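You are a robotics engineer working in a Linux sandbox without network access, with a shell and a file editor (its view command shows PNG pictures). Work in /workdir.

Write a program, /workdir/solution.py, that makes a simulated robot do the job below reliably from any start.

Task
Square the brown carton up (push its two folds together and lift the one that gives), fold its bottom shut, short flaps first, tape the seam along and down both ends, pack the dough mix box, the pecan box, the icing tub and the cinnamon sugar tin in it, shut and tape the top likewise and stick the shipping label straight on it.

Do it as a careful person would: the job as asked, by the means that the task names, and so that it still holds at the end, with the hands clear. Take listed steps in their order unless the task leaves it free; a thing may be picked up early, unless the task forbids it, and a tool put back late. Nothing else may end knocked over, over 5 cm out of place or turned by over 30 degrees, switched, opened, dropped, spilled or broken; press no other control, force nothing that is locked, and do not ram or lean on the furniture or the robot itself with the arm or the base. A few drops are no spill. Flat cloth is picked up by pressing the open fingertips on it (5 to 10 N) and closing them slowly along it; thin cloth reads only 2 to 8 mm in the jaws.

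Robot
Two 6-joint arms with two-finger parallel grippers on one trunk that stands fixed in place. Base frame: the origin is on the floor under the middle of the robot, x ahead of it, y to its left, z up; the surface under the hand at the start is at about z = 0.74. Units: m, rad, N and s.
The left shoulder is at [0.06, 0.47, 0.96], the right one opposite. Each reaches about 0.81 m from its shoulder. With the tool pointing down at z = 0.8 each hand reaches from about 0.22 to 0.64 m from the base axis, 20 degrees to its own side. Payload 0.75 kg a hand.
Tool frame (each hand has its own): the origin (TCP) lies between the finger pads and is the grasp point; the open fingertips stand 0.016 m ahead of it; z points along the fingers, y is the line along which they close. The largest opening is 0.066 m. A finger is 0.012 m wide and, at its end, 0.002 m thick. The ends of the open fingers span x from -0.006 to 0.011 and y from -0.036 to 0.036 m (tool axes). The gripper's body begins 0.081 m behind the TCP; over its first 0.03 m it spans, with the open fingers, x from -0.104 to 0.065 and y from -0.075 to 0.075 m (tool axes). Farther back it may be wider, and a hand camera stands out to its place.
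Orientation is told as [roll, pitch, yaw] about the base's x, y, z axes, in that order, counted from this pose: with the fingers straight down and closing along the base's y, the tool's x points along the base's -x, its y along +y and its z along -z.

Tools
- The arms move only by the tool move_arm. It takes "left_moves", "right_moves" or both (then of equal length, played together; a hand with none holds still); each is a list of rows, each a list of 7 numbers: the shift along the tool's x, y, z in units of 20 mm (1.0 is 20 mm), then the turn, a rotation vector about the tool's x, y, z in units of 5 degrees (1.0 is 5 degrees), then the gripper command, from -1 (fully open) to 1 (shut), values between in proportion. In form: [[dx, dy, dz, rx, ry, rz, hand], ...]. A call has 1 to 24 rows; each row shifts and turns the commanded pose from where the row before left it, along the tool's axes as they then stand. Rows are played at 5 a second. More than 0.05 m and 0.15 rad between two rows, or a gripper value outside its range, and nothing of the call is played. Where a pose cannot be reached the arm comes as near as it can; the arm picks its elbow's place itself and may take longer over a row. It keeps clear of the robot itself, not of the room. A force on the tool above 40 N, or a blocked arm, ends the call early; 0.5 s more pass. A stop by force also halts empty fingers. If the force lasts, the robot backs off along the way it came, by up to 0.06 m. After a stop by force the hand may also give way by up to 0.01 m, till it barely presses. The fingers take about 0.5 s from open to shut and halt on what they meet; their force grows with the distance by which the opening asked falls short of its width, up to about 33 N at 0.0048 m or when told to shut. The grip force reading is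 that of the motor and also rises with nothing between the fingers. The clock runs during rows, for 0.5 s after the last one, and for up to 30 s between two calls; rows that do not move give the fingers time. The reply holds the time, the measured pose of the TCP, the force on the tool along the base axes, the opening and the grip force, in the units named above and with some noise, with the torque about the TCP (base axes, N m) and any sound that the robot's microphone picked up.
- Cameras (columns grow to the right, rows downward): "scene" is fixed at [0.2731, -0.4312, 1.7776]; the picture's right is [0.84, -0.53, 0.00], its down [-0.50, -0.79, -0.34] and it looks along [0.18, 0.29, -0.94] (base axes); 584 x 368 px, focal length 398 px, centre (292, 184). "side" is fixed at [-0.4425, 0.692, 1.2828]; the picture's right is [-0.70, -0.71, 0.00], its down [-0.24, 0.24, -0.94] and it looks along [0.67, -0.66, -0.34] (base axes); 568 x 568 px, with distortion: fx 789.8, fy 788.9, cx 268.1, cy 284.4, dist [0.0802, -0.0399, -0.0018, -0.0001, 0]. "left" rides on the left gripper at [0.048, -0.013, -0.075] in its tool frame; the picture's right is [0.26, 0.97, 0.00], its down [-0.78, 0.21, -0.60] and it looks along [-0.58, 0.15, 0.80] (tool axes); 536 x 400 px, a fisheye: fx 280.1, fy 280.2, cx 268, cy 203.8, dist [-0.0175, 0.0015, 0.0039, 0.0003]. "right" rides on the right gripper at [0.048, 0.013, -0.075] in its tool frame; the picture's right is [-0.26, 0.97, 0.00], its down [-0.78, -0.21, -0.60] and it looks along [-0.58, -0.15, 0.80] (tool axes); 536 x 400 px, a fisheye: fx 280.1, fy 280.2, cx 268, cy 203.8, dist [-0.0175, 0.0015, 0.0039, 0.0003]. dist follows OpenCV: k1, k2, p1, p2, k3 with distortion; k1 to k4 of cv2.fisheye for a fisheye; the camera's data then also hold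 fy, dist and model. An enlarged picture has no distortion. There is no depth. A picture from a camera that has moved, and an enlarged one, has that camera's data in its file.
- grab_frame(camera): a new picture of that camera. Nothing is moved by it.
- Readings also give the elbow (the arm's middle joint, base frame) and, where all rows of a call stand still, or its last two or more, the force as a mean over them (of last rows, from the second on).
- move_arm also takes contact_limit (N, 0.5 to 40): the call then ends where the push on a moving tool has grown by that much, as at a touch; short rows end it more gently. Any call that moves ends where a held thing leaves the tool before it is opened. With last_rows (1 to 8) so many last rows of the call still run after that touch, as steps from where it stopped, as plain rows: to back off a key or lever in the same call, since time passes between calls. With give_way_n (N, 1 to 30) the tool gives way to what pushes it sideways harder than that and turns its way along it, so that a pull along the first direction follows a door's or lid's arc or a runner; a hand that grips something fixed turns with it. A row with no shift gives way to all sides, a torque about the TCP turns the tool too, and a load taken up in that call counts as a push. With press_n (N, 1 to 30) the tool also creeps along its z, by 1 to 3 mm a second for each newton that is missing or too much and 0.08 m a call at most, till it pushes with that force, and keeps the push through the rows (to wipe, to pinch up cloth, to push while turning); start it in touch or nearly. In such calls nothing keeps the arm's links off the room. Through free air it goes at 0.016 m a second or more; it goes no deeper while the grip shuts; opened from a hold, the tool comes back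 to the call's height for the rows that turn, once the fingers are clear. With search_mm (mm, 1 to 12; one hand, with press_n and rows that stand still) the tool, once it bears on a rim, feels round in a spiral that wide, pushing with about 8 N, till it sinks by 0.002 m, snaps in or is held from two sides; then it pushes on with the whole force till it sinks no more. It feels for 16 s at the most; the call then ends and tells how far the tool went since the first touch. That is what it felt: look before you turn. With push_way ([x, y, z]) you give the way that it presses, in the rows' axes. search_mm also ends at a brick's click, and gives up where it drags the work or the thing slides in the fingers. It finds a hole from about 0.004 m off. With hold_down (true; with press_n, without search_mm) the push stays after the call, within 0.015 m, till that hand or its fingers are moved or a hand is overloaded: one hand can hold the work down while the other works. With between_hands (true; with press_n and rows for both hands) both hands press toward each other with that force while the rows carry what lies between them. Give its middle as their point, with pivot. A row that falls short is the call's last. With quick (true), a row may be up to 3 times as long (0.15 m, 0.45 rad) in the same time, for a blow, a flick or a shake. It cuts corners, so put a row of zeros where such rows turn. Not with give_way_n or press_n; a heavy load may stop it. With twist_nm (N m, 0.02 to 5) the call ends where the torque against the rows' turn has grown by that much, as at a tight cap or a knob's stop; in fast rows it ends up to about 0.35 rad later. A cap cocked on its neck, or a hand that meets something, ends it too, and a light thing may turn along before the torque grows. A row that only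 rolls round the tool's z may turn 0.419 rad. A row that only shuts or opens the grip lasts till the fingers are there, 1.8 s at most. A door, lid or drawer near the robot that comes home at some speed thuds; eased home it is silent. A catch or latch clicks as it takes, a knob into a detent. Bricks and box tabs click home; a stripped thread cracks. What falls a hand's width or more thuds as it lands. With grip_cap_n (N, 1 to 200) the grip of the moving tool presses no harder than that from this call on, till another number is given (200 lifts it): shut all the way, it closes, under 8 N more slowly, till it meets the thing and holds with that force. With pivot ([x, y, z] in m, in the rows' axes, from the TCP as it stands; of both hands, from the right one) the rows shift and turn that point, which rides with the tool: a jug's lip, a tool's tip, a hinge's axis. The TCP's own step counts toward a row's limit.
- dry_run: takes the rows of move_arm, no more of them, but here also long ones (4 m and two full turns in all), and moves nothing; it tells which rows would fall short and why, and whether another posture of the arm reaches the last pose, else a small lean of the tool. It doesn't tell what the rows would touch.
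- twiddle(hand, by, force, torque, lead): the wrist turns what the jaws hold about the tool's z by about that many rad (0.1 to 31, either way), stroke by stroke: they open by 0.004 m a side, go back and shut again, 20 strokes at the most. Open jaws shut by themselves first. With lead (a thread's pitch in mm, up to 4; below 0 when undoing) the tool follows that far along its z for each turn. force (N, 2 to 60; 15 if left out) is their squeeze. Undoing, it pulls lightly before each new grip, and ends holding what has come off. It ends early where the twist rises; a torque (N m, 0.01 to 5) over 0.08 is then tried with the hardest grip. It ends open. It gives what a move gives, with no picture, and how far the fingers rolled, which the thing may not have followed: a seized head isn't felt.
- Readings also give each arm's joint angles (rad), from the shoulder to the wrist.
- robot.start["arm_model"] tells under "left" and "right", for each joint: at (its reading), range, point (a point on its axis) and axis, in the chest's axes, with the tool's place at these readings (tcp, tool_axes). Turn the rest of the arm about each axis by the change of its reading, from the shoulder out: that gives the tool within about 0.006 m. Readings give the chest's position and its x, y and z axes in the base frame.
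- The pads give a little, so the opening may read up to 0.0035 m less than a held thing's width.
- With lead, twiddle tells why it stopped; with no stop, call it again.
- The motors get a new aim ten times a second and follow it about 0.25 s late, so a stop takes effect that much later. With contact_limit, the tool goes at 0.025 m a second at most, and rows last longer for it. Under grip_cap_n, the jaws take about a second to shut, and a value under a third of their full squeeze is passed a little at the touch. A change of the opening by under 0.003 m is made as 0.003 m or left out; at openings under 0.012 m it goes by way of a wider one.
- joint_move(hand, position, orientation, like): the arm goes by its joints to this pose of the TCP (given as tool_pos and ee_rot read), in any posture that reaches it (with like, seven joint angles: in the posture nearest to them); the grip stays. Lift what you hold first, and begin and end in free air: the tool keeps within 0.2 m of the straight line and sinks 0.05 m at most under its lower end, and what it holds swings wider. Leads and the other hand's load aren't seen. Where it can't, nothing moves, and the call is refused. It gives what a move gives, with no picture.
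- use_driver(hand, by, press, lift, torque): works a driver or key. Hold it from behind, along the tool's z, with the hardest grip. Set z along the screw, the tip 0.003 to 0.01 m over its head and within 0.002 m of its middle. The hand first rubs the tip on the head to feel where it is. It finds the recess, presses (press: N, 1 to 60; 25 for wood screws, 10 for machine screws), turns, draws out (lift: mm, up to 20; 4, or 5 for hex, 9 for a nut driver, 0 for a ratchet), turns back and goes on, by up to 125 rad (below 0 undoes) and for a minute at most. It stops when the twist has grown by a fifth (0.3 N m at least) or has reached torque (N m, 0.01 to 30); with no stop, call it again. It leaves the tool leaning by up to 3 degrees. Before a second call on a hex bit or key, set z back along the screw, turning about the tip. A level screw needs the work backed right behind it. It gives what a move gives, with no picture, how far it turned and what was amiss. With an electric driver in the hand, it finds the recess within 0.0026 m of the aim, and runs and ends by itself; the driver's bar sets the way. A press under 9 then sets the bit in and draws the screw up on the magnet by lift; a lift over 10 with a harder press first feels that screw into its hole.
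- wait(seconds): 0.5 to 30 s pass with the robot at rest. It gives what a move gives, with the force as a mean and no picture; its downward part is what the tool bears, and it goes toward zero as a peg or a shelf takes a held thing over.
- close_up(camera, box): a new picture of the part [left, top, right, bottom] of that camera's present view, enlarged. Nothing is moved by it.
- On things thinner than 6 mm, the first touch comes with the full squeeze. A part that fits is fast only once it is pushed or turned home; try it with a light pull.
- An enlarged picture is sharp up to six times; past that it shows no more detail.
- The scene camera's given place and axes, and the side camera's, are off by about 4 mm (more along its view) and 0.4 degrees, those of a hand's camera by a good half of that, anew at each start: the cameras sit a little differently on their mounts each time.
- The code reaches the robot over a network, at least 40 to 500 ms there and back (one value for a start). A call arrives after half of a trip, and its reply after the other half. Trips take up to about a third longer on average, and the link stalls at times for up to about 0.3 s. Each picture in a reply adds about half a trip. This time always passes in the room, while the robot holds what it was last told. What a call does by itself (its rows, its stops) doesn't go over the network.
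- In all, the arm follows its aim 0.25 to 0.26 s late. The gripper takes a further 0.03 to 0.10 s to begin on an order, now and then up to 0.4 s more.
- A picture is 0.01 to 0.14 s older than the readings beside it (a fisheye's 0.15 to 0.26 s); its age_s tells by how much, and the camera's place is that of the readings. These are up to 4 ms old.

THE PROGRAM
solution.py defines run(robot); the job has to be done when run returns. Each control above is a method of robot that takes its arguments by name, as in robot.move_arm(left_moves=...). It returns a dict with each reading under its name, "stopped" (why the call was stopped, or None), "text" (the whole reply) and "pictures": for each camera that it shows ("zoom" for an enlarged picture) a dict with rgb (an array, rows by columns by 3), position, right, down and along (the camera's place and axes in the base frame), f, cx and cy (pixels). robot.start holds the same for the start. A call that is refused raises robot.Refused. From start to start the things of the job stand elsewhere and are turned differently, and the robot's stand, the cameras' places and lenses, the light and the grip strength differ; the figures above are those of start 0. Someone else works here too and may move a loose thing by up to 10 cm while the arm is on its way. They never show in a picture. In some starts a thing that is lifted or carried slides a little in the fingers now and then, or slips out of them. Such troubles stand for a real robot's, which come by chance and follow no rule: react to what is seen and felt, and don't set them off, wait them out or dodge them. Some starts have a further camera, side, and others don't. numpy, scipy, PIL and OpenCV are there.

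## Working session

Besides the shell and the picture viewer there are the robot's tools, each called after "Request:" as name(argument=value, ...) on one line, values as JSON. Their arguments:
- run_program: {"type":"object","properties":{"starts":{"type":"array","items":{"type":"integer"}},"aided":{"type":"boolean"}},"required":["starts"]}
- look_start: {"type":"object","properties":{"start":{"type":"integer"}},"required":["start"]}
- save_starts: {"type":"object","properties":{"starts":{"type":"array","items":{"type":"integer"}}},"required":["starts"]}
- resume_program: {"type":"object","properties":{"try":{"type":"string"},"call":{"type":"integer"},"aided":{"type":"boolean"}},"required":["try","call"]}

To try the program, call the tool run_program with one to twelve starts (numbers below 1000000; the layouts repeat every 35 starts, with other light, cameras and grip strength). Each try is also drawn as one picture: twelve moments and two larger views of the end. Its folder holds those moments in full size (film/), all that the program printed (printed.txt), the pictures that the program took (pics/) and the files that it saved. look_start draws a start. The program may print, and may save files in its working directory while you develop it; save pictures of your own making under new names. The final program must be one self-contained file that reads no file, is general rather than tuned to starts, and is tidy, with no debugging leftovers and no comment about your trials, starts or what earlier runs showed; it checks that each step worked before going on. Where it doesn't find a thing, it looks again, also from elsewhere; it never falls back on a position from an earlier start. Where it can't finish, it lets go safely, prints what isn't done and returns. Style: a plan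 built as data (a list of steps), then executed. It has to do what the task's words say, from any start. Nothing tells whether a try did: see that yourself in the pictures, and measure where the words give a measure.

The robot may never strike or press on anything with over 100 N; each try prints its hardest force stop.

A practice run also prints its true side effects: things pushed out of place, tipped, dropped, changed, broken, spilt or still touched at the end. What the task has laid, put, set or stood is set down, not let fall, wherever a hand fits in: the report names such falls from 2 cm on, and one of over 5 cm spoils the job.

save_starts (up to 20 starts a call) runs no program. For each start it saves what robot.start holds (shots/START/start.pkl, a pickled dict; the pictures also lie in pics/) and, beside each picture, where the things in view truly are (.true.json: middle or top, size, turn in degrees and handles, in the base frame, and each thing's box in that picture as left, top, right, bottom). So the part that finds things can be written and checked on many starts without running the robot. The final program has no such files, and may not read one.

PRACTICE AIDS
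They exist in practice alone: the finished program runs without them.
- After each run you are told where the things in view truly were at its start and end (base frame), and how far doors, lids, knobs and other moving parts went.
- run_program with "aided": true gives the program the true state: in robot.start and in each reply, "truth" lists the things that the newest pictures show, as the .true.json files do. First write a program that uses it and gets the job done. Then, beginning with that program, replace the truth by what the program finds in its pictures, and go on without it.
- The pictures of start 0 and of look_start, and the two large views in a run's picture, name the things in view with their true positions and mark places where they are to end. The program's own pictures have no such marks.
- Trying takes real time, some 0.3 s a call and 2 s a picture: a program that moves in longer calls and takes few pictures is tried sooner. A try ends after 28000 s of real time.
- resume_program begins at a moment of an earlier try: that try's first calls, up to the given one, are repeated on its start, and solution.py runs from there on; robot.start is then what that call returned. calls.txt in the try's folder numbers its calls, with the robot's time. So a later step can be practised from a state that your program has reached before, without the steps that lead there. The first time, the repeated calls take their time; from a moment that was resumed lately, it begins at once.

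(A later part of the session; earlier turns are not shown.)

View /workdir/tmp/a.png

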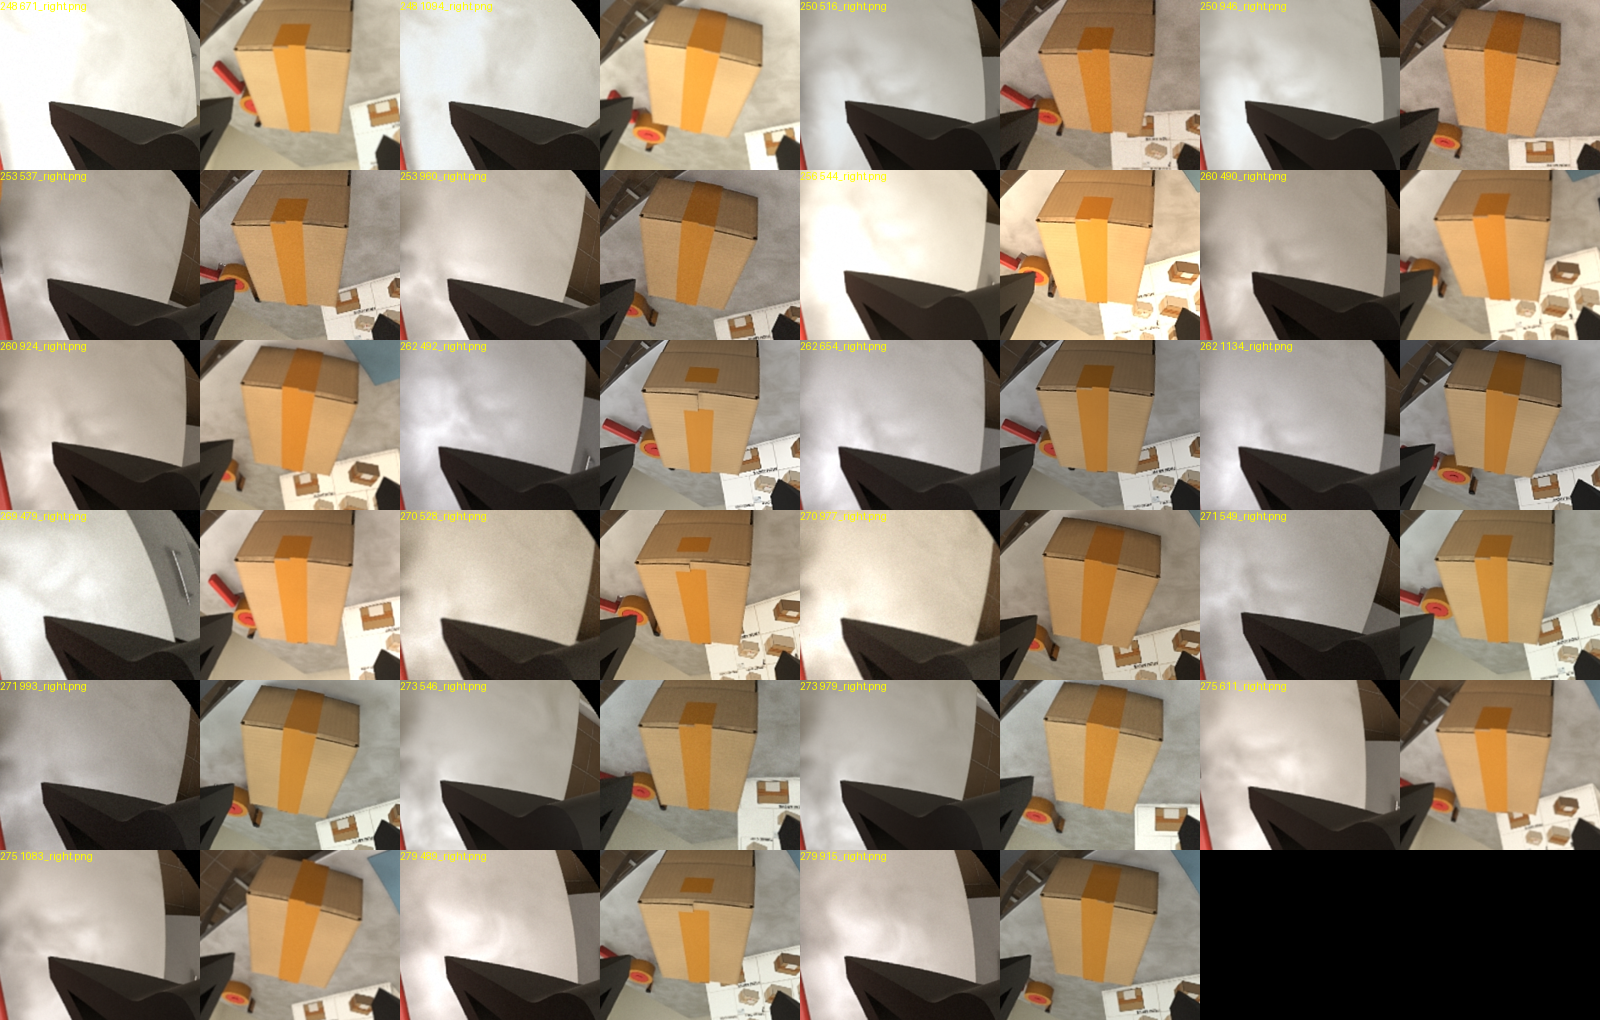

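```bash
cd /workdir; ls; wc -l src/*.py; ls runs | tail -30
```

```text
__pycache__
pics
runs
shots
solution.py
src
src_old
start0
tmp
   177 src/a_geom.py
   194 src/b_arms.py
   182 src/c_room.py
   101 src/d_carton.py
   178 src/dev.py
   130 src/e1_lens.py
   125 src/e2_fit.py
   242 src/e3_eyes.py
   964 src/f_steps.py
    19 src/g_plan.py
    12 src/h_run.py
     5 src/z_try.py
  2329 total
130_start135
131_start135
132_start135
133_start212
133_start215
133_start229
134_start213
134_start214
134_start216
134_start218
134_start219
134_start224
134_start226
134_start228
134_start231
134_start232
134_start239
134_start241
135_start248
135_start250
135_start253
135_start256
135_start260
135_start262
135_start269
135_start270
135_start271
135_start273
135_start275
135_start279
```

```bash
cd /workdir; cat src/f_steps.py
```

```text
# The angle opened, the left hand's lean, the part of the carton's shift that is done, the push and the right hand's press.
UNFOLDING = np.array([(14, 24, 0, 21, -1), (24, 34, 0.2, 17, -1), (36, 45, 0.6, 13, -1), (48, 55, 0.9, 10, -1),
                      (60, 55, 1, 8, 2), (75, 55, 1, 5, 6), (90, 55, 1, 5, 13), (104, 55, 1, 5, 20)])
# Where along a fold a hand may push the flat carton, and how it leans and turns.
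FLANKS = choices((0, -0.025, -0.1, 0.1), (20, 14, 30, 45), (0, 20, -20, 40)) + choices((0, -0.05, -0.1, 0.1, -0.13), (0,), (90, -90))
ATTEMPTS = 7
GAPING, FACING, WAITING_HEADING = 9, 48, -30
GUN_WEIGHT, GUN_DROOP, GUN_SEARCH = 4, 6, (0.011, 0.011, -0.033, -0.011, 0.022)
PADS = vec(0.004, 0, 0.009)
GUN_GRIP, GUN_ROLLER, GUN_SLANT = vec(-0.040, -0.017, -0.002), vec(0.142, -0.051, 0), 60
LABEL_GRIP, LABEL_ACROSS = vec(-0.069, 0, 0.077), -0.038
LABEL_PITCHES, LABEL_DROOP = (25, 30, 35, 40, 45), 11
BESIDE = dict(ignore=('carton', 'table'), gap=0.01)
LAYING = dict(ignore=('flaps',), touch=('carton',), gap=0.005)
GUN_BALLS = np.array([(11, 8, 0, 29), (62, 8, 0, 29), (36, 34, 0, 29), (36, -18, 0, 29), (100, -28, 0, 26),
                      (136, -43, 0, 24), (-90, -17, 0, 17), (-138, -17, 0, 17)]) / 1000


def unfolding(angle):
    return [np.interp(angle, UNFOLDING[:, 0], column) for column in UNFOLDING.T[1:]]


def shifted(sleeve, shifts, angle):
    """Where the carton is at an angle, if it is shifted to the right once while it is low and once while it is high."""
    return sleeve.slid(-(unfolding(angle)[1] * shifts[0] + np.interp(angle, (55, 95), (0, shifts[1]))) * sleeve.u)


def outer_tip(hand):
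    """The fingertip of an open hand that is the farther from the other hand, in the tool's frame."""
    return TIP + vec(0, hand.side * 0.033, 0)


def tip(hand):
    return hand.p + hand.R @ outer_tip(hand)


def pad(hand, sleeve, point, lean, force=0, down=0, yaw=0):
    """The pose in which an open hand's outer fingertip is at a point beside the lying carton, and pushes toward it."""
    R = turn(UP, yaw) @ frame(leaning(hand.side * sleeve.u, lean), y=sleeve.u)
    return holding(point, R, OPEN, -hand.side * force * sleeve.u - down * UP, outer_tip(hand))


def gun_grasp(slant):
    """The tool's axes in the tape gun's, for fingers that slant toward the roller."""
    return frame(vec(np.sin(slant * DEG), 0, -np.cos(slant * DEG)), x=vec(1, 0, 0))


def label_grasp(skew, side, pitch):
    """The tool's axes in a level frame whose x runs along the label, away from its held end."""
    return turn(vec(0, 1, 0), pitch) @ frame(heading(skew), y=side * UP)


class Job:
    """The steps of the job."""

    def __init__(self, robot):
        self.arms = Mover(robot)
        self.left, self.right = self.arms.hands
        self.eyes = Eyes(self.arms)
        self.room, self.park = self.arms.room, self.eyes.park
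        self.attempt, self.place, self.floor, self.across, self.track = 0, None, {}, 0, 0.008
        self.box, self.expected, self.seen, self.holding_shut = None, [], False, False
        self.held, self.gun_place, self.taped, self.label_hold = {}, None, False, None

    def carry_out(self, steps):
        """Do the steps of one stage; after a mishap, draw back and begin the stage anew. Returns the last mishap, if all fails."""
        for self.attempt in range(ATTEMPTS):
            try:
                if self.attempt:
                    self.withdraw()
                for action, *arguments in steps:
                    action(self, *arguments)
                return None
            except (Unfinished, self.arms.robot.Refused) as error:
                mishap = error
                print('Setback: %s.' % error)
                failed(error)
        return mishap

    def free_hands(self):
        return [self.right] if self.holding_shut else self.arms.hands

    def withdraw(self):
        """Stop pushing, let go of the carton, and draw the hands back and up, except one that keeps the flaps shut."""
        arms, self.seen = self.arms, False
        arms.play({hand: [Pose(hand.p, hand.R, hand.goal.grip)] * 2 for hand in self.free_hands()})
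        for hand in self.free_hands():
            if hand.weight and hand.width < 0.012:
                hand.carry()
            if hand.p[2] > 1.08:
                continue
            if not len(hand.load) and hand.goal.grip > jaw(0.02):
                arms.grip(hand, jaw(hand.width + 0.018), grip_cap_n=200)
            ends = [hand.goal.but(0.09 * unit(UP - back * hand.R[:, 2])) for back in ((0, 1) if hand.weight else (1, 3, 0))]
            arms.go(hand, max(ends, key=lambda end: min(0.1, hand.chain.nearest(end.p, end.R, hand.q)[1])), step=0.01)

    def move(self, *arguments, **options):
        self.seen = False
        stopped = self.arms.move(*arguments, **options)
        if stopped:
            raise Unfinished('a move was stopped: ' + stopped)

    def go(self, hand, way, **options):
        self.move(**{hand.name: way}, **options)

    def model(self, box, angles=()):
        """Put the carton into the room, with what is known of its flaps."""
        if angles:
            box.angles.update(angles)
        self.box, self.room['carton'], self.room['flaps'] = box, box.walls(), box.flaps()
        return box

    def look(self, *hands):
        """See how the carton lies or stands, unless nothing has been done since the last look."""
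        if not self.seen:
            self.model(self.eyes.carton(hands or self.free_hands(), self.box, *self.expected))
            self.seen, self.expected = True, []
        return self.box

    def approach(self, plan):
        """Take up the first poses of the planned ways; plan anew till a look from there finds the carton unmoved."""
        for last in (False, False, True):
            self.look()
            ways = plan()
            note('approach', *ways)
            self.arms.enter(*ways)
            if last or not ways or self.eyes.carton((), self.box).near(self.box):
                return ways
            self.seen = False

    def survey(self):
        self.eyes.survey()
        foot, facing = self.eyes.places[FLAT.name]
        self.box = Sleeve(foot + 0.085 * heading(facing + 90), facing, 2)
        self.place = np.clip(self.eyes.edge + 0.1, 0.39, 0.45), -0.184

    def on_fold(self, sleeve, across, angle, lean=20, force=0, down=0):
        """The right hand's pose at the fold that rises: its tip in the crease, or under it if the carton gaped already."""
        under = 0.018 * (sleeve.angle > GAPING)
        along, up = folds(angle)[2] + under * vec(min(0.36, 1 / np.tan(angle * DEG)), -1)
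        return pad(self.right, sleeve, sleeve.at(along, up + 0.004 + self.floor[self.right], across), lean, force, down)

    def firmest(self, sleeve, across):
        """The hardest push that both arms can exert on the outer folds."""
        return min(hand.most(point, sleeve.u) for hand, point in zip(self.arms.hands, sleeve.outer_folds(across)))

    def backstop(self, across, sleeve, shifts, first, yaw):
        """The left hand's way: down beside the left fold, and along with it while it leans away from the rising wall."""
        def pose(sleeve, angle, up=0, force=0):
            lean = max(first, unfolding(angle)[0] * (angle > GAPING))
            inward, rise = 0.066 * heading(lean)[:2] * (np.cos(yaw * DEG), 1)
            held_off = max(0, inward - (rise - 0.002) / np.tan(angle * DEG) + 0.004 / np.sin(angle * DEG)) * (angle > GAPING)
            return pad(self.left, sleeve, sleeve.at(0.12 + held_off, up + self.floor[self.left], across), lean, min(force, most), 0, yaw)

        now, most = max(2, sleeve.angle), self.firmest(sleeve, across)
        return ([pose(sleeve, now, up).but(out * sleeve.u) for out, up in ((0.012, 0.09), (0.012, 0.01), (0.008, 0))]
                + [pose(sleeve, now, -0.001, force) for force in (4, unfolding(now)[2])]
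                + [pose(shifted(sleeve, shifts, g), g, np.interp(g, (14, 24, 48, 60), (0, 0.0035, 0.0035, 0.006)), force)
                   for g, _, _, force, _ in UNFOLDING if g > now])

    def lifter(self, across, sleeve, shifts, first):
        """The right hand's way: down beside the right fold, and up along its arc."""
        def pose(force=0):
            return self.on_fold(sleeve, across, now, first if now <= GAPING else 20, min(force, most))

        now, most = sleeve.angle if sleeve.angle > GAPING else (1.7, 2.1, 1.3)[self.attempt % 3], self.firmest(sleeve, across)
        return ([pose().but(up * UP - out * sleeve.u) for out, up in ((0.012, 0.08), (0.012, 0.004), (0.009, 0))]
                + [pose(4), pose(unfolding(now)[2])]
                + [self.on_fold(shifted(sleeve, shifts, g), across, g, first if g < 20 else 20, min(force, most), down)
                   for g, _, _, force, down in UNFOLDING if g > now])

    def openings(self, sleeve):
        """The merit of the best ways to open a lying carton, shifted clear of the feeder as it rises, and these ways."""
        arms, best = self.arms, (-np.inf, None)
        feeder = np.concatenate([block.corners() for block in self.room[FEEDER.name]])
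        needed = max([0, sleeve.c[1] + 0.08] + [0.13 + p[2] - p @ sleeve.u for p in feeder - sleeve.c if abs(p @ sleeve.v) < 0.15])
        for cost, across, middle, more in sorted((cost + 4 * middle + 0.04 * max(0, 21 - self.firmest(sleeve, across)) ** 2, across, middle, more)
                                                 for cost, across, middle, more in choices((0, -0.025, 0.025), (0, 0.03, 0.06, 0.09), (0, 0.04))):
            if best[0] > 3.3 - 1.5 * cost:
                break
            shared = across, sleeve, (middle, max(0, needed - middle) + more)
            rights = arms.ways(self.right, self.lifter, [(c, *shared, lean) for c, lean in ((0, 20), (0.15, 16), (0.6, 12))], **BESIDE)
            options = [(c + yaw / 60, *shared, lean, yaw) for c, lean, yaw in choices((24, 34, 16, 45, 8, 55), (0, 15, 30))]
            lefts = rights and arms.ways(self.left, self.backstop, options, **BESIDE)
            if lefts and lefts[0].merit + rights[0].merit - cost > best[0]:
                best = lefts[0].merit + rights[0].merit - cost, (lefts[0], rights[0])
        return best

    def flank(self, hand, track, across, lean, yaw):
        """A hand's way down beside an outer fold of the flat carton, along with it through a track, and up again."""
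        def pose(sleeve, out=0, up=0, force=0):
            fold = sleeve.outer_folds(across)[int(hand is self.right)] + (0.004 - 0.003 * hand.side + self.floor[hand]) * UP
            return pad(hand, sleeve, fold + hand.side * (out + 0.004 * (not lean)) * sleeve.u + up * UP, lean, force, 0, yaw)

        return ([pose(track[0], 0.014, 0.085), pose(track[0], 0.014, 0.006), pose(track[0], 0.009)]
                + [pose(sleeve, force=4) for sleeve in track] + [pose(track[-1], 0.014, 0.002), pose(track[-1], 0.014, 0.085)])

    def slidings(self):
        """Ways that slide and turn the flat carton to where it opens better; none if it lies well as it is."""
        box, best = self.box, (self.openings(self.box)[0] + 0.3, ())
        room = min(0.012, self.clearance(box.walls()) - 0.002)
        for cost, facing, nearer, aside in sorted(choices((4, 9, -1), (0.03, 0.06, 0, -0.02), (0, -0.02, 0.02, -0.04, 0.04, 0.06))):
            if best[0] > 3.2 - cost:
                break
            track = [box.slid(part * vec(-nearer, aside, 0), part * (facing - box.facing)) for part in np.linspace(0, 1, 6)]
            if (self.firmest(track[-1], 0) < 18 or track[-1].outer_folds(-0.07)[:, 0].min() < self.eyes.edge
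                    or min(self.clearance(sleeve.walls()) for sleeve in track) < room):
                continue
            ways = [self.arms.ways(hand, self.flank, [
                (cost + 0.3 * (abs(across) > 0.05) + 0.3 * (not lean), hand, track, across, lean, hand.side * yaw)
                for cost, across, lean, yaw in FLANKS
                if box.outer_folds(across)[int(hand is self.right), 0] > self.eyes.edge + 0.025], **BESIDE) for hand in self.arms.hands]
            if all(ways):
                merit = self.openings(track[-1])[0] - cost + 0.3 * (ways[0][0].merit + ways[1][0].merit - 4)
                best = max(best, (merit, (ways[0][0], ways[1][0])), key=lambda entry: entry[0])
        return best[1]

    def feel_table(self, ways, hands):
        """Lower both hands beside the folds, and learn at what readings some of them meet the table."""
        self.move(*(way.poses[1] for way in ways), step=0.015)
        self.arms.settle(*self.arms.hands)
        for hand in hands:
            self.floor[hand] = np.inf
            while tip(hand)[2] - TABLE < self.floor[hand] - 0.001 and self.floor[hand] > -0.02:
                self.floor[hand] = tip(hand)[2] - TABLE
                self.arms.feel(hand, -UP, 0.024)
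                log('   floor', hand.name, '%.1f' % (1000 * (tip(hand)[2] - TABLE)))
            if not -0.02 < self.floor[hand] < 0.008:
                raise Unfinished('the table is not felt beside the carton')

    def line_up(self):
        """Bring the flat carton to where both arms can push its folds firmly."""
        for _ in range(3):
            self.floor = dict.fromkeys(self.arms.hands, 0)
            ways = self.look().angle <= GAPING and self.approach(self.slidings)
            if not ways:
                return
            self.feel_table(ways, self.arms.hands)
            paths = [self.flank(*way.option) for way in ways]
            self.move(*(path[2] for path in paths), step=0.005)
            self.move(*(path[3:-2] for path in paths), step=0.005, spin=1.5)
            see('slid', None)
            self.move(*(path[-2:] for path in paths), step=0.01)
            self.expected, self.box = [self.box], ways[0].option[1][-1]

    def unfold(self):
        """Push the two outer folds together, and lift the one that gives till the carton is past square."""
        def plan():
            found = self.openings(self.box)[1]
            if not found:
                raise Unfinished('there is no room for the hands at the folds')
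            return found

        arms, left, right = self.arms, self.left, self.right
        self.floor = dict.fromkeys(arms.hands, 0)
        ways = self.approach(plan)
        flat = self.box.angle <= GAPING
        self.feel_table(ways, arms.hands[:1 + flat])
        paths = self.backstop(*ways[0].option), self.lifter(*ways[1].option)
        self.move(*(path[2] for path in paths), step=0.005)
        arms.settle(right, within=0.001)
        self.move(*(path[3:5] for path in paths), step=0.003)
        self.across, span = ways[0].option[0], np.linalg.norm(tip(left) - tip(right))
        see('pushed', 'scene', self.box.middle(), 0.3)
        for k in range(5, len(paths[0])):
            self.move(*(path[k] for path in paths), step=0.004 if k < 8 else 0.006, spin=1.5)
            if k in (6, 9): see('k%d %.4f' % (k, np.linalg.norm(tip(left) - tip(right)) - span), None)
< truncated lines 270-668 >
... * part, height - WALL), R, SHUT, offset=hand.point)

            box = self.box
            return [pose(0.3, WALL + FLAP + 0.03), pose(0.5, 0.14), pose(1, 0.09), pose(1, 0.026)]

        def plan():
            return [self.arms.choose(hand, path, choices((12, 15, 9)), touch=('carton',), gap=0.005, width=good.size[1])]

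        self.seen = not self.attempt
        self.put(*self.approach(plan), good)
        see('packed', 'scene')

    def take_gun(self):
        """Lift the tape gun by its handle, and keep in mind where it belongs."""
        def plan(foot, facing):
            def path(skew, roll, slant):
                R = turn(UP, facing + skew) @ turn(vec(1, 0, 0), roll) @ gun_grasp(slant)
                down = holding(foot + turn(UP, facing) @ GUN_GRIP + 0.029 * UP, R, jaw(0.05), offset=PADS)
                return [down.but(0.09 * UP, grip=OPEN), down.but(0.05 * UP), down, down.but(0.04 * UP, grip=SHUT),
                        down.but(0.16 * UP, grip=SHUT), down.but(0.3 * UP, R=R @ turn(vec(0, 1, 0), 35), grip=SHUT)]

            return self.arms.choose(hand, path, choices((0, -7, 7, -14, 14), (0, -6, 6), (15, 5)), touch=('table', GUN.name), gap=0.01)

        hand, grasp = self.right, gun_grasp(GUN_SLANT)
        way = self.reach_for(hand, GUN, plan)
        note('gun', way)
        self.gun_place = self.gun_place or (*self.eyes.places[GUN.name], way)
        self.go(hand, way.poses[1:3], step=0.01)
        self.arms.settle(hand)
        self.arms.play({hand: [hand.goal.but(grip=SHUT)] * 6}, grip_cap_n=200)
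        self.check_grip(hand, GUN, 0.023)
        self.go(hand, way.poses[3:5], step=0.012)
        del self.room[GUN.name]
        self.held[hand] = GUN, grasp
        hand.carry(np.column_stack([(GUN_BALLS[:, :3] - GUN_GRIP) @ grasp + PADS, GUN_BALLS[:, 3]]), GUN_WEIGHT,
                   (GUN_ROLLER - GUN_GRIP) @ grasp + PADS)
        self.go(hand, way.poses[5])

    def fetch_gun(self):
        """Take the tape gun, and let it swing in the fingers till it hangs against its stop."""
        arms, hand = self.arms, self.right
        if self.taped or hand.weight:
            return
        self.take_gun()
        arms.play({hand: [hand.goal] * 10}, grip_cap_n=14)
        arms.grip(hand, SHUT, grip_cap_n=200)
        self.check_grip(hand, GUN, 0.023)
        see('gun', P=hand.p)

    def tape(self):
        """Hold the long flaps shut, and run the gun up one end, along the seam and down the other end."""
        arms, left, right = self.arms, self.left, self.right
        if self.taped:
            return
        if not self.holding_shut:
            self.look()
            self.hold_shut(0)
            self.holding_shut = True
        box = self.box
        u, v, end, shift = box.u, box.v, HALF_LONG + 0.014, self.track * box.v
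        idle, asides, snug = [], list(GUN_SEARCH), right.width

        def fingertip(lean, away):
            toward = heading(box.facing + away)
            R = frame(leaning(toward, lean), x=toward)
            return [holding(box.at(0.06, 0.064, up), R, SHUT) for up in (0.04, -0.002)]

        def roller(along, up, tilt, push=NO_PUSH):
            R = turn(u, -GUN_DROOP) @ frame(-v, x=turn(v, tilt) @ -UP) @ gun_grasp(GUN_SLANT)
            return holding(box.at(along, 0, up) + shift, R, SHUT, push, right.point)

        def on_top(along):
            return along, 0.014, np.interp(along, (-end, -0.04, 0.08), (first, middle, -30))

        def stroke(*tilts):
            nonlocal first, middle, last
            first, middle, last = tilts
            return ([roller(-end - 0.005, 0.028, first), roller(-end - 0.025, 0.01, first), roller(-end - 0.025, -0.038, first),
                     roller(-end + 0.02, -0.038, first)] + [roller(*on_top(a)) for a in np.linspace(-0.11, end + 0.015, 7)]
                    + [roller(end, 0, last), roller(end - 0.02, -0.045, last), roller(end + 0.03, -0.045, last + 15),
                       roller(end + 0.06, 0.05, last + 25)])

        def press(station, push, follow=0.8):
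            """Press the roller on at a station and tell whether tape was drawn.

            The track follows the surface, but draws back when the gun begins to prise the fingers apart.
            """
            arms.heard = ''
            self.go(right, roller(*station, push), step=0.006, spin=3)
            prised = right.width - snug - 0.0012
            shift[:] -= follow * unit(push) * (4 * prised if prised > 0 else unit(push) @ right.lag())
            drawn = arms.heard.count('rip')
            tell('%.3f %.3f' % station[:2])
            if follow and push[2] < 0 and right.working()[2] < box.c[2] - 0.004:
                raise Unfinished('the roller has slipped off the carton')
            return drawn

        def lay(stations, push, enough=np.inf):
            """Roll along stations; where no tape is drawn for a while, go back and try beside the track."""
            while stations:
                idle.append(stations.pop(0))
                if press(idle[-1], push):
                    idle[:-1], asides[:], enough, self.track = [], GUN_SEARCH, enough - 1, shift @ v
                elif len(idle) > 3 and enough > 0:
                    if not asides:
                        raise Unfinished('the tape does not stick')
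                    self.go(right, right.goal.but(-0.008 * unit(push), push=NO_PUSH), step=0.006)
                    shift[:] += asides.pop(0) * v
                    self.go(right, roller(*idle[0]).but(-0.008 * unit(push)), step=0.01)
                    stations[:0], idle[:] = idle, []

        first = middle = last = 0
        rules = dict(ignore=('flaps', 'carton'))
        bracer = arms.choose(left, fingertip, choices((48, 42, 55), (45, 55, 35, 65)), gap=0.005, **rules)
        runner = arms.choose(right, stroke, choices((4, -4, -12), (-15, -22), (-70, -62)), width=0.022, **rules)
        note('tape', bracer, runner)
        stroke(*runner.option)
        arms.enter(runner)
        self.go(right, runner.poses[0])
        arms.settle(right)
        self.go(right, runner.poses[1:3], step=0.015)
        self.go(left, left.goal.but(push=-50 * UP - 2 * u))
        reached = arms.feel(right, u, 0.06)
        if reached is None:
            raise Unfinished('the roller does not meet the carton')
        shift += u * (reached - 0.025)
        lay([(-end, -0.038, first)] * 4, 9.5 * u, 1)
        idle.clear()
        lay([(-end, up, first) for up in (-0.029, -0.02, -0.01, 0)], 9.5 * u, 1)
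        wall = right.working() @ u
        for _ in range(5):
            press((-end + 0.004, 0.018, first), 4 * u, 0)
            if right.working() @ u > wall + 0.012:
                break
            shift[2] += 0.004
        press((-end + 0.018, 0.019, first), u, 0)
        press(on_top(-0.118), -22 * UP + u)
        idle.clear()
        lay([on_top(along) for along in np.arange(-0.118, -0.03, 0.014)], -22 * UP)
        self.holding_shut = False
        self.go(left, left.goal.but(0.05 * UP, push=NO_PUSH), step=0.015)
        arms.grip(left, SHUT)
        self.go(left, bracer.poses, step=0.015)
        lay([on_top(along) for along in np.arange(-0.022, 0.07, 0.014)], -22 * UP)
        self.go(left, left.goal.but(push=-50 * UP + 2 * u))
        for along in np.arange(0.07, 0.17, 0.006):
            press(on_top(along), -22 * UP, 0)
            if right.lag()[2] > 0.005:
                break
            shift[2] -= 0.5 * right.lag()[2]
        drawn = sum(press((along, up, tilt), push, 0) for up, tilt, push in (
            (0.008, -40, -10 * UP - 2 * u), (0.004, -50, -4 * UP - 4 * u), (0.002, -60, -7 * u)))
        drawn += sum(press((along, 0.002, last), -9.5 * u) for _ in range(2))
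        idle.clear()
        lay([(along, up, last) for up in (0.002, -0.008, -0.018, -0.026)], -9.5 * u, 2 - drawn)
        self.taped = True
        self.go(right, [roller(along + out, up, tilt) for out, up, tilt in (
            (0.02, -0.026, last), (0.04, -0.026, -50), (0.06, -0.02, -45), (0.07, 0.09, -45))], step=0.012)
        self.go(left, bracer.poses[0].but(0.05 * UP), step=0.015)
        tell('off')
        self.park(left)

    def return_gun(self):
        """Lay the tape gun back where it was taken from."""
        def back():
            foot, facing = self.eyes.again(GUN, hand)
            return np.linalg.norm(foot - self.gun_place[0]) < 0.035 and heading(facing) @ heading(self.gun_place[1]) > 0.92

        arms, hand = self.arms, self.right
        if not self.gun_place:
            return
        if not hand.weight and not back():
            self.take_gun()
        if hand.weight:
            way = self.gun_place[2]
            arms.travel(hand, way.q[5])
            self.go(hand, way.poses[4].but(0.03 * UP), step=0.015, spin=4)
            self.go(hand, way.poses[3], step=0.01)
            arms.go(hand, way.poses[2].but(0.003 * UP, grip=SHUT), step=0.005)
            hand.carry()
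            arms.grip(hand, jaw(0.05))
            self.go(hand, way.poses[1::-1], step=0.01)
            if not back():
                raise Unfinished('the tape gun does not lie in its place')
        log('   gun back', self.eyes.places[GUN.name][0] - self.gun_place[0], self.eyes.places[GUN.name][1] - self.gun_place[1])
        self.gun_place = None

    def check_tape(self):
        self.taped = False
        if not self.eyes.taped(self.look()):
            raise Unfinished('the seam is not taped all along')

    def fetch_label(self):
        """Pinch the label's free end with the left hand, and peel it off the feeder."""
        arms, hand = self.arms, self.left

        def plan(foot, facing):
            def path(skew, side, pitch):
                back, rise = -heading(facing), 0.024 * np.sin(pitch * DEG)
                at = holding(foot + turn(UP, facing) @ LABEL_GRIP, turn(UP, facing) @ label_grasp(skew, side, pitch), jaw(0.03))
                return ([at.but(0.06 * UP - 0.05 * at.R[:, 2], grip=OPEN), at.but(0.02 * back), at, at.but(rise * UP, grip=SHUT)]
                        + [at.but(up * UP + out * back, grip=SHUT) for up, out in ((0.03, 0), (0.055, 0.02), (0.1, 0.04), (0.16, 0.04))])

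            return arms.choose(hand, path, options, touch=(FEEDER.name,), gap=0.01)

        if len(hand.load):
            return
        self.look()
        layings = arms.ways(hand, self.laying, choices((0, 12, -12, 24, -24, -36, -48), (1, -1), LABEL_PITCHES), **LAYING)
        holds = {way.option[:2]: way.merit for way in reversed(layings)}
        options = [(cost - merit, *hold, pitch) for hold, merit in holds.items() for cost, pitch in choices((20, 30, 40))]
        self.park(self.right)
        way = self.reach_for(hand, FEEDER, plan)
        note('label', way)
        for pose in way.poses[1:3]:
            self.go(hand, pose, step=0.008)
            arms.settle(hand)
        arms.play({hand: [way.poses[3]] * 4})
        see('pinched', 'scene', hand.p, 0.12)
        hold = self.label_hold = way.option[:2]
        hand.carry(np.array([(*(TIP + vec(ahead, 0, -0.3 * ahead) @ label_grasp(*hold, 0)), 0.04) for ahead in (0.03, 0.07)]))
        self.go(hand, way.poses[4:], step=0.005)
        self.seen = True

    def laying(self, skew, side, pitch, turned=0, shift=0):
        """The left hand's way with the label: down on an arc round its far end, and back out."""
        R = turn(UP, self.box.facing - 90 + turned) @ label_grasp(skew, side, pitch)
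        arc = [0.1 * heading(angle)[:2] + (-0.057, 0.003) for angle in np.linspace(pitch + LABEL_DROOP, 10, 4)]
        track = [arc[0] + (0, 0.075), arc[0] + (0, 0.028), *arc, (0.093, 0.02), (0.103, 0.08)]
        return [holding(self.box.at(along, LABEL_ACROSS, up) + shift, R, SHUT) for along, up in track]

    def lay_label(self):
        """Line the label up over the near flap, lower its far end onto it, lay the rest down, and slip the finger out."""
        arms, hand = self.arms, self.left
        options = [(cost, *self.label_hold, pitch) for cost, pitch in choices(LABEL_PITCHES)]
        way, = self.approach(lambda: [arms.choose(hand, self.laying, options, **LAYING)])
        box, turned, shift = self.box, 0, np.zeros(3)
        meant = way.poses[1].p + way.poses[1].R @ TIP - 0.014 * leaning(box.u, 90 - way.option[2])
        for _ in range(3):
            self.go(hand, self.laying(*way.option, turned, shift)[1], step=0.01)
            arms.settle(hand)
            found = self.eyes.label(box, meant, way.option[2] + LABEL_DROOP)
            if found is None and self.eyes.label_on_feeder():
                hand.carry()
                raise Unfinished('the label has stayed on the feeder')
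            if found is None:
                break
            off, askew = meant - found[0], box.facing - 90 - found[1]
            turned, shift = turned + askew, np.clip(shift + off, -0.012, 0.012)
            if abs(askew) < 1.5 and np.linalg.norm(off) < 0.005:
                break
        poses = self.laying(*way.option, turned, shift)
        self.go(hand, poses[1:-2], step=0.005)
        see('laid', 'scene', box.c, 0.16)
        self.eyes.labelled = True
        hand.carry()
        arms.grip(hand, jaw(0.012))
        self.go(hand, poses[-2].but(grip=hand.goal.grip), step=0.004)
        self.go(hand, poses[-1].but(grip=hand.goal.grip))

    def smooth_label(self):
        """Press the label on from end to end, and check that it is straight."""
        arms, hand = self.arms, self.right

        def path(lean, side):
            box = self.box
            R = frame(leaning(-box.u, lean), x=side * box.u)
            return [holding(box.at(along, LABEL_ACROSS, up), R, jaw(0.04)) for along, up in (
                (-0.038, 0.08), (-0.038, 0.016), (0, 0.016), (0.038, 0.016), (0.038, 0.08))]

        way, = self.approach(lambda: [arms.choose(hand, path, choices((15, 25, 5, 35), (1, -1)), touch=('carton', 'flaps'))])
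        for pose in way.poses[1:4]:
            self.go(hand, pose, step=0.01)
            arms.settle(hand, within=0.003)
            if arms.feel(hand, -UP, 0.026) is None:
                raise Unfinished('the label is not felt')
            self.go(hand, [hand.goal.but(push=-10 * UP)] * 5)
            see('pressed', None)
            self.go(hand, pose, step=0.01)
        self.go(hand, way.poses[4])
        self.park(*arms.hands)
        found = self.eyes.label(self.box, self.box.at(0.057, LABEL_ACROSS, 0.005), 0)
        if found is None or abs(found[1] + 90 - self.box.facing) > 6:
            raise Unfinished('the label does not lie straight on the carton')

    def let_go(self):
        """Put down whatever the hands still hold, open them and take them away."""
        self.holding_shut = False
        self.withdraw()
        for hand in self.arms.hands:
            if hand.weight and self.held[hand][0] is GUN:
                self.return_gun()
            elif hand.weight:
                self.set_aside(hand)
            hand.carry()
            self.arms.grip(hand, OPEN)
            self.park(hand)
```

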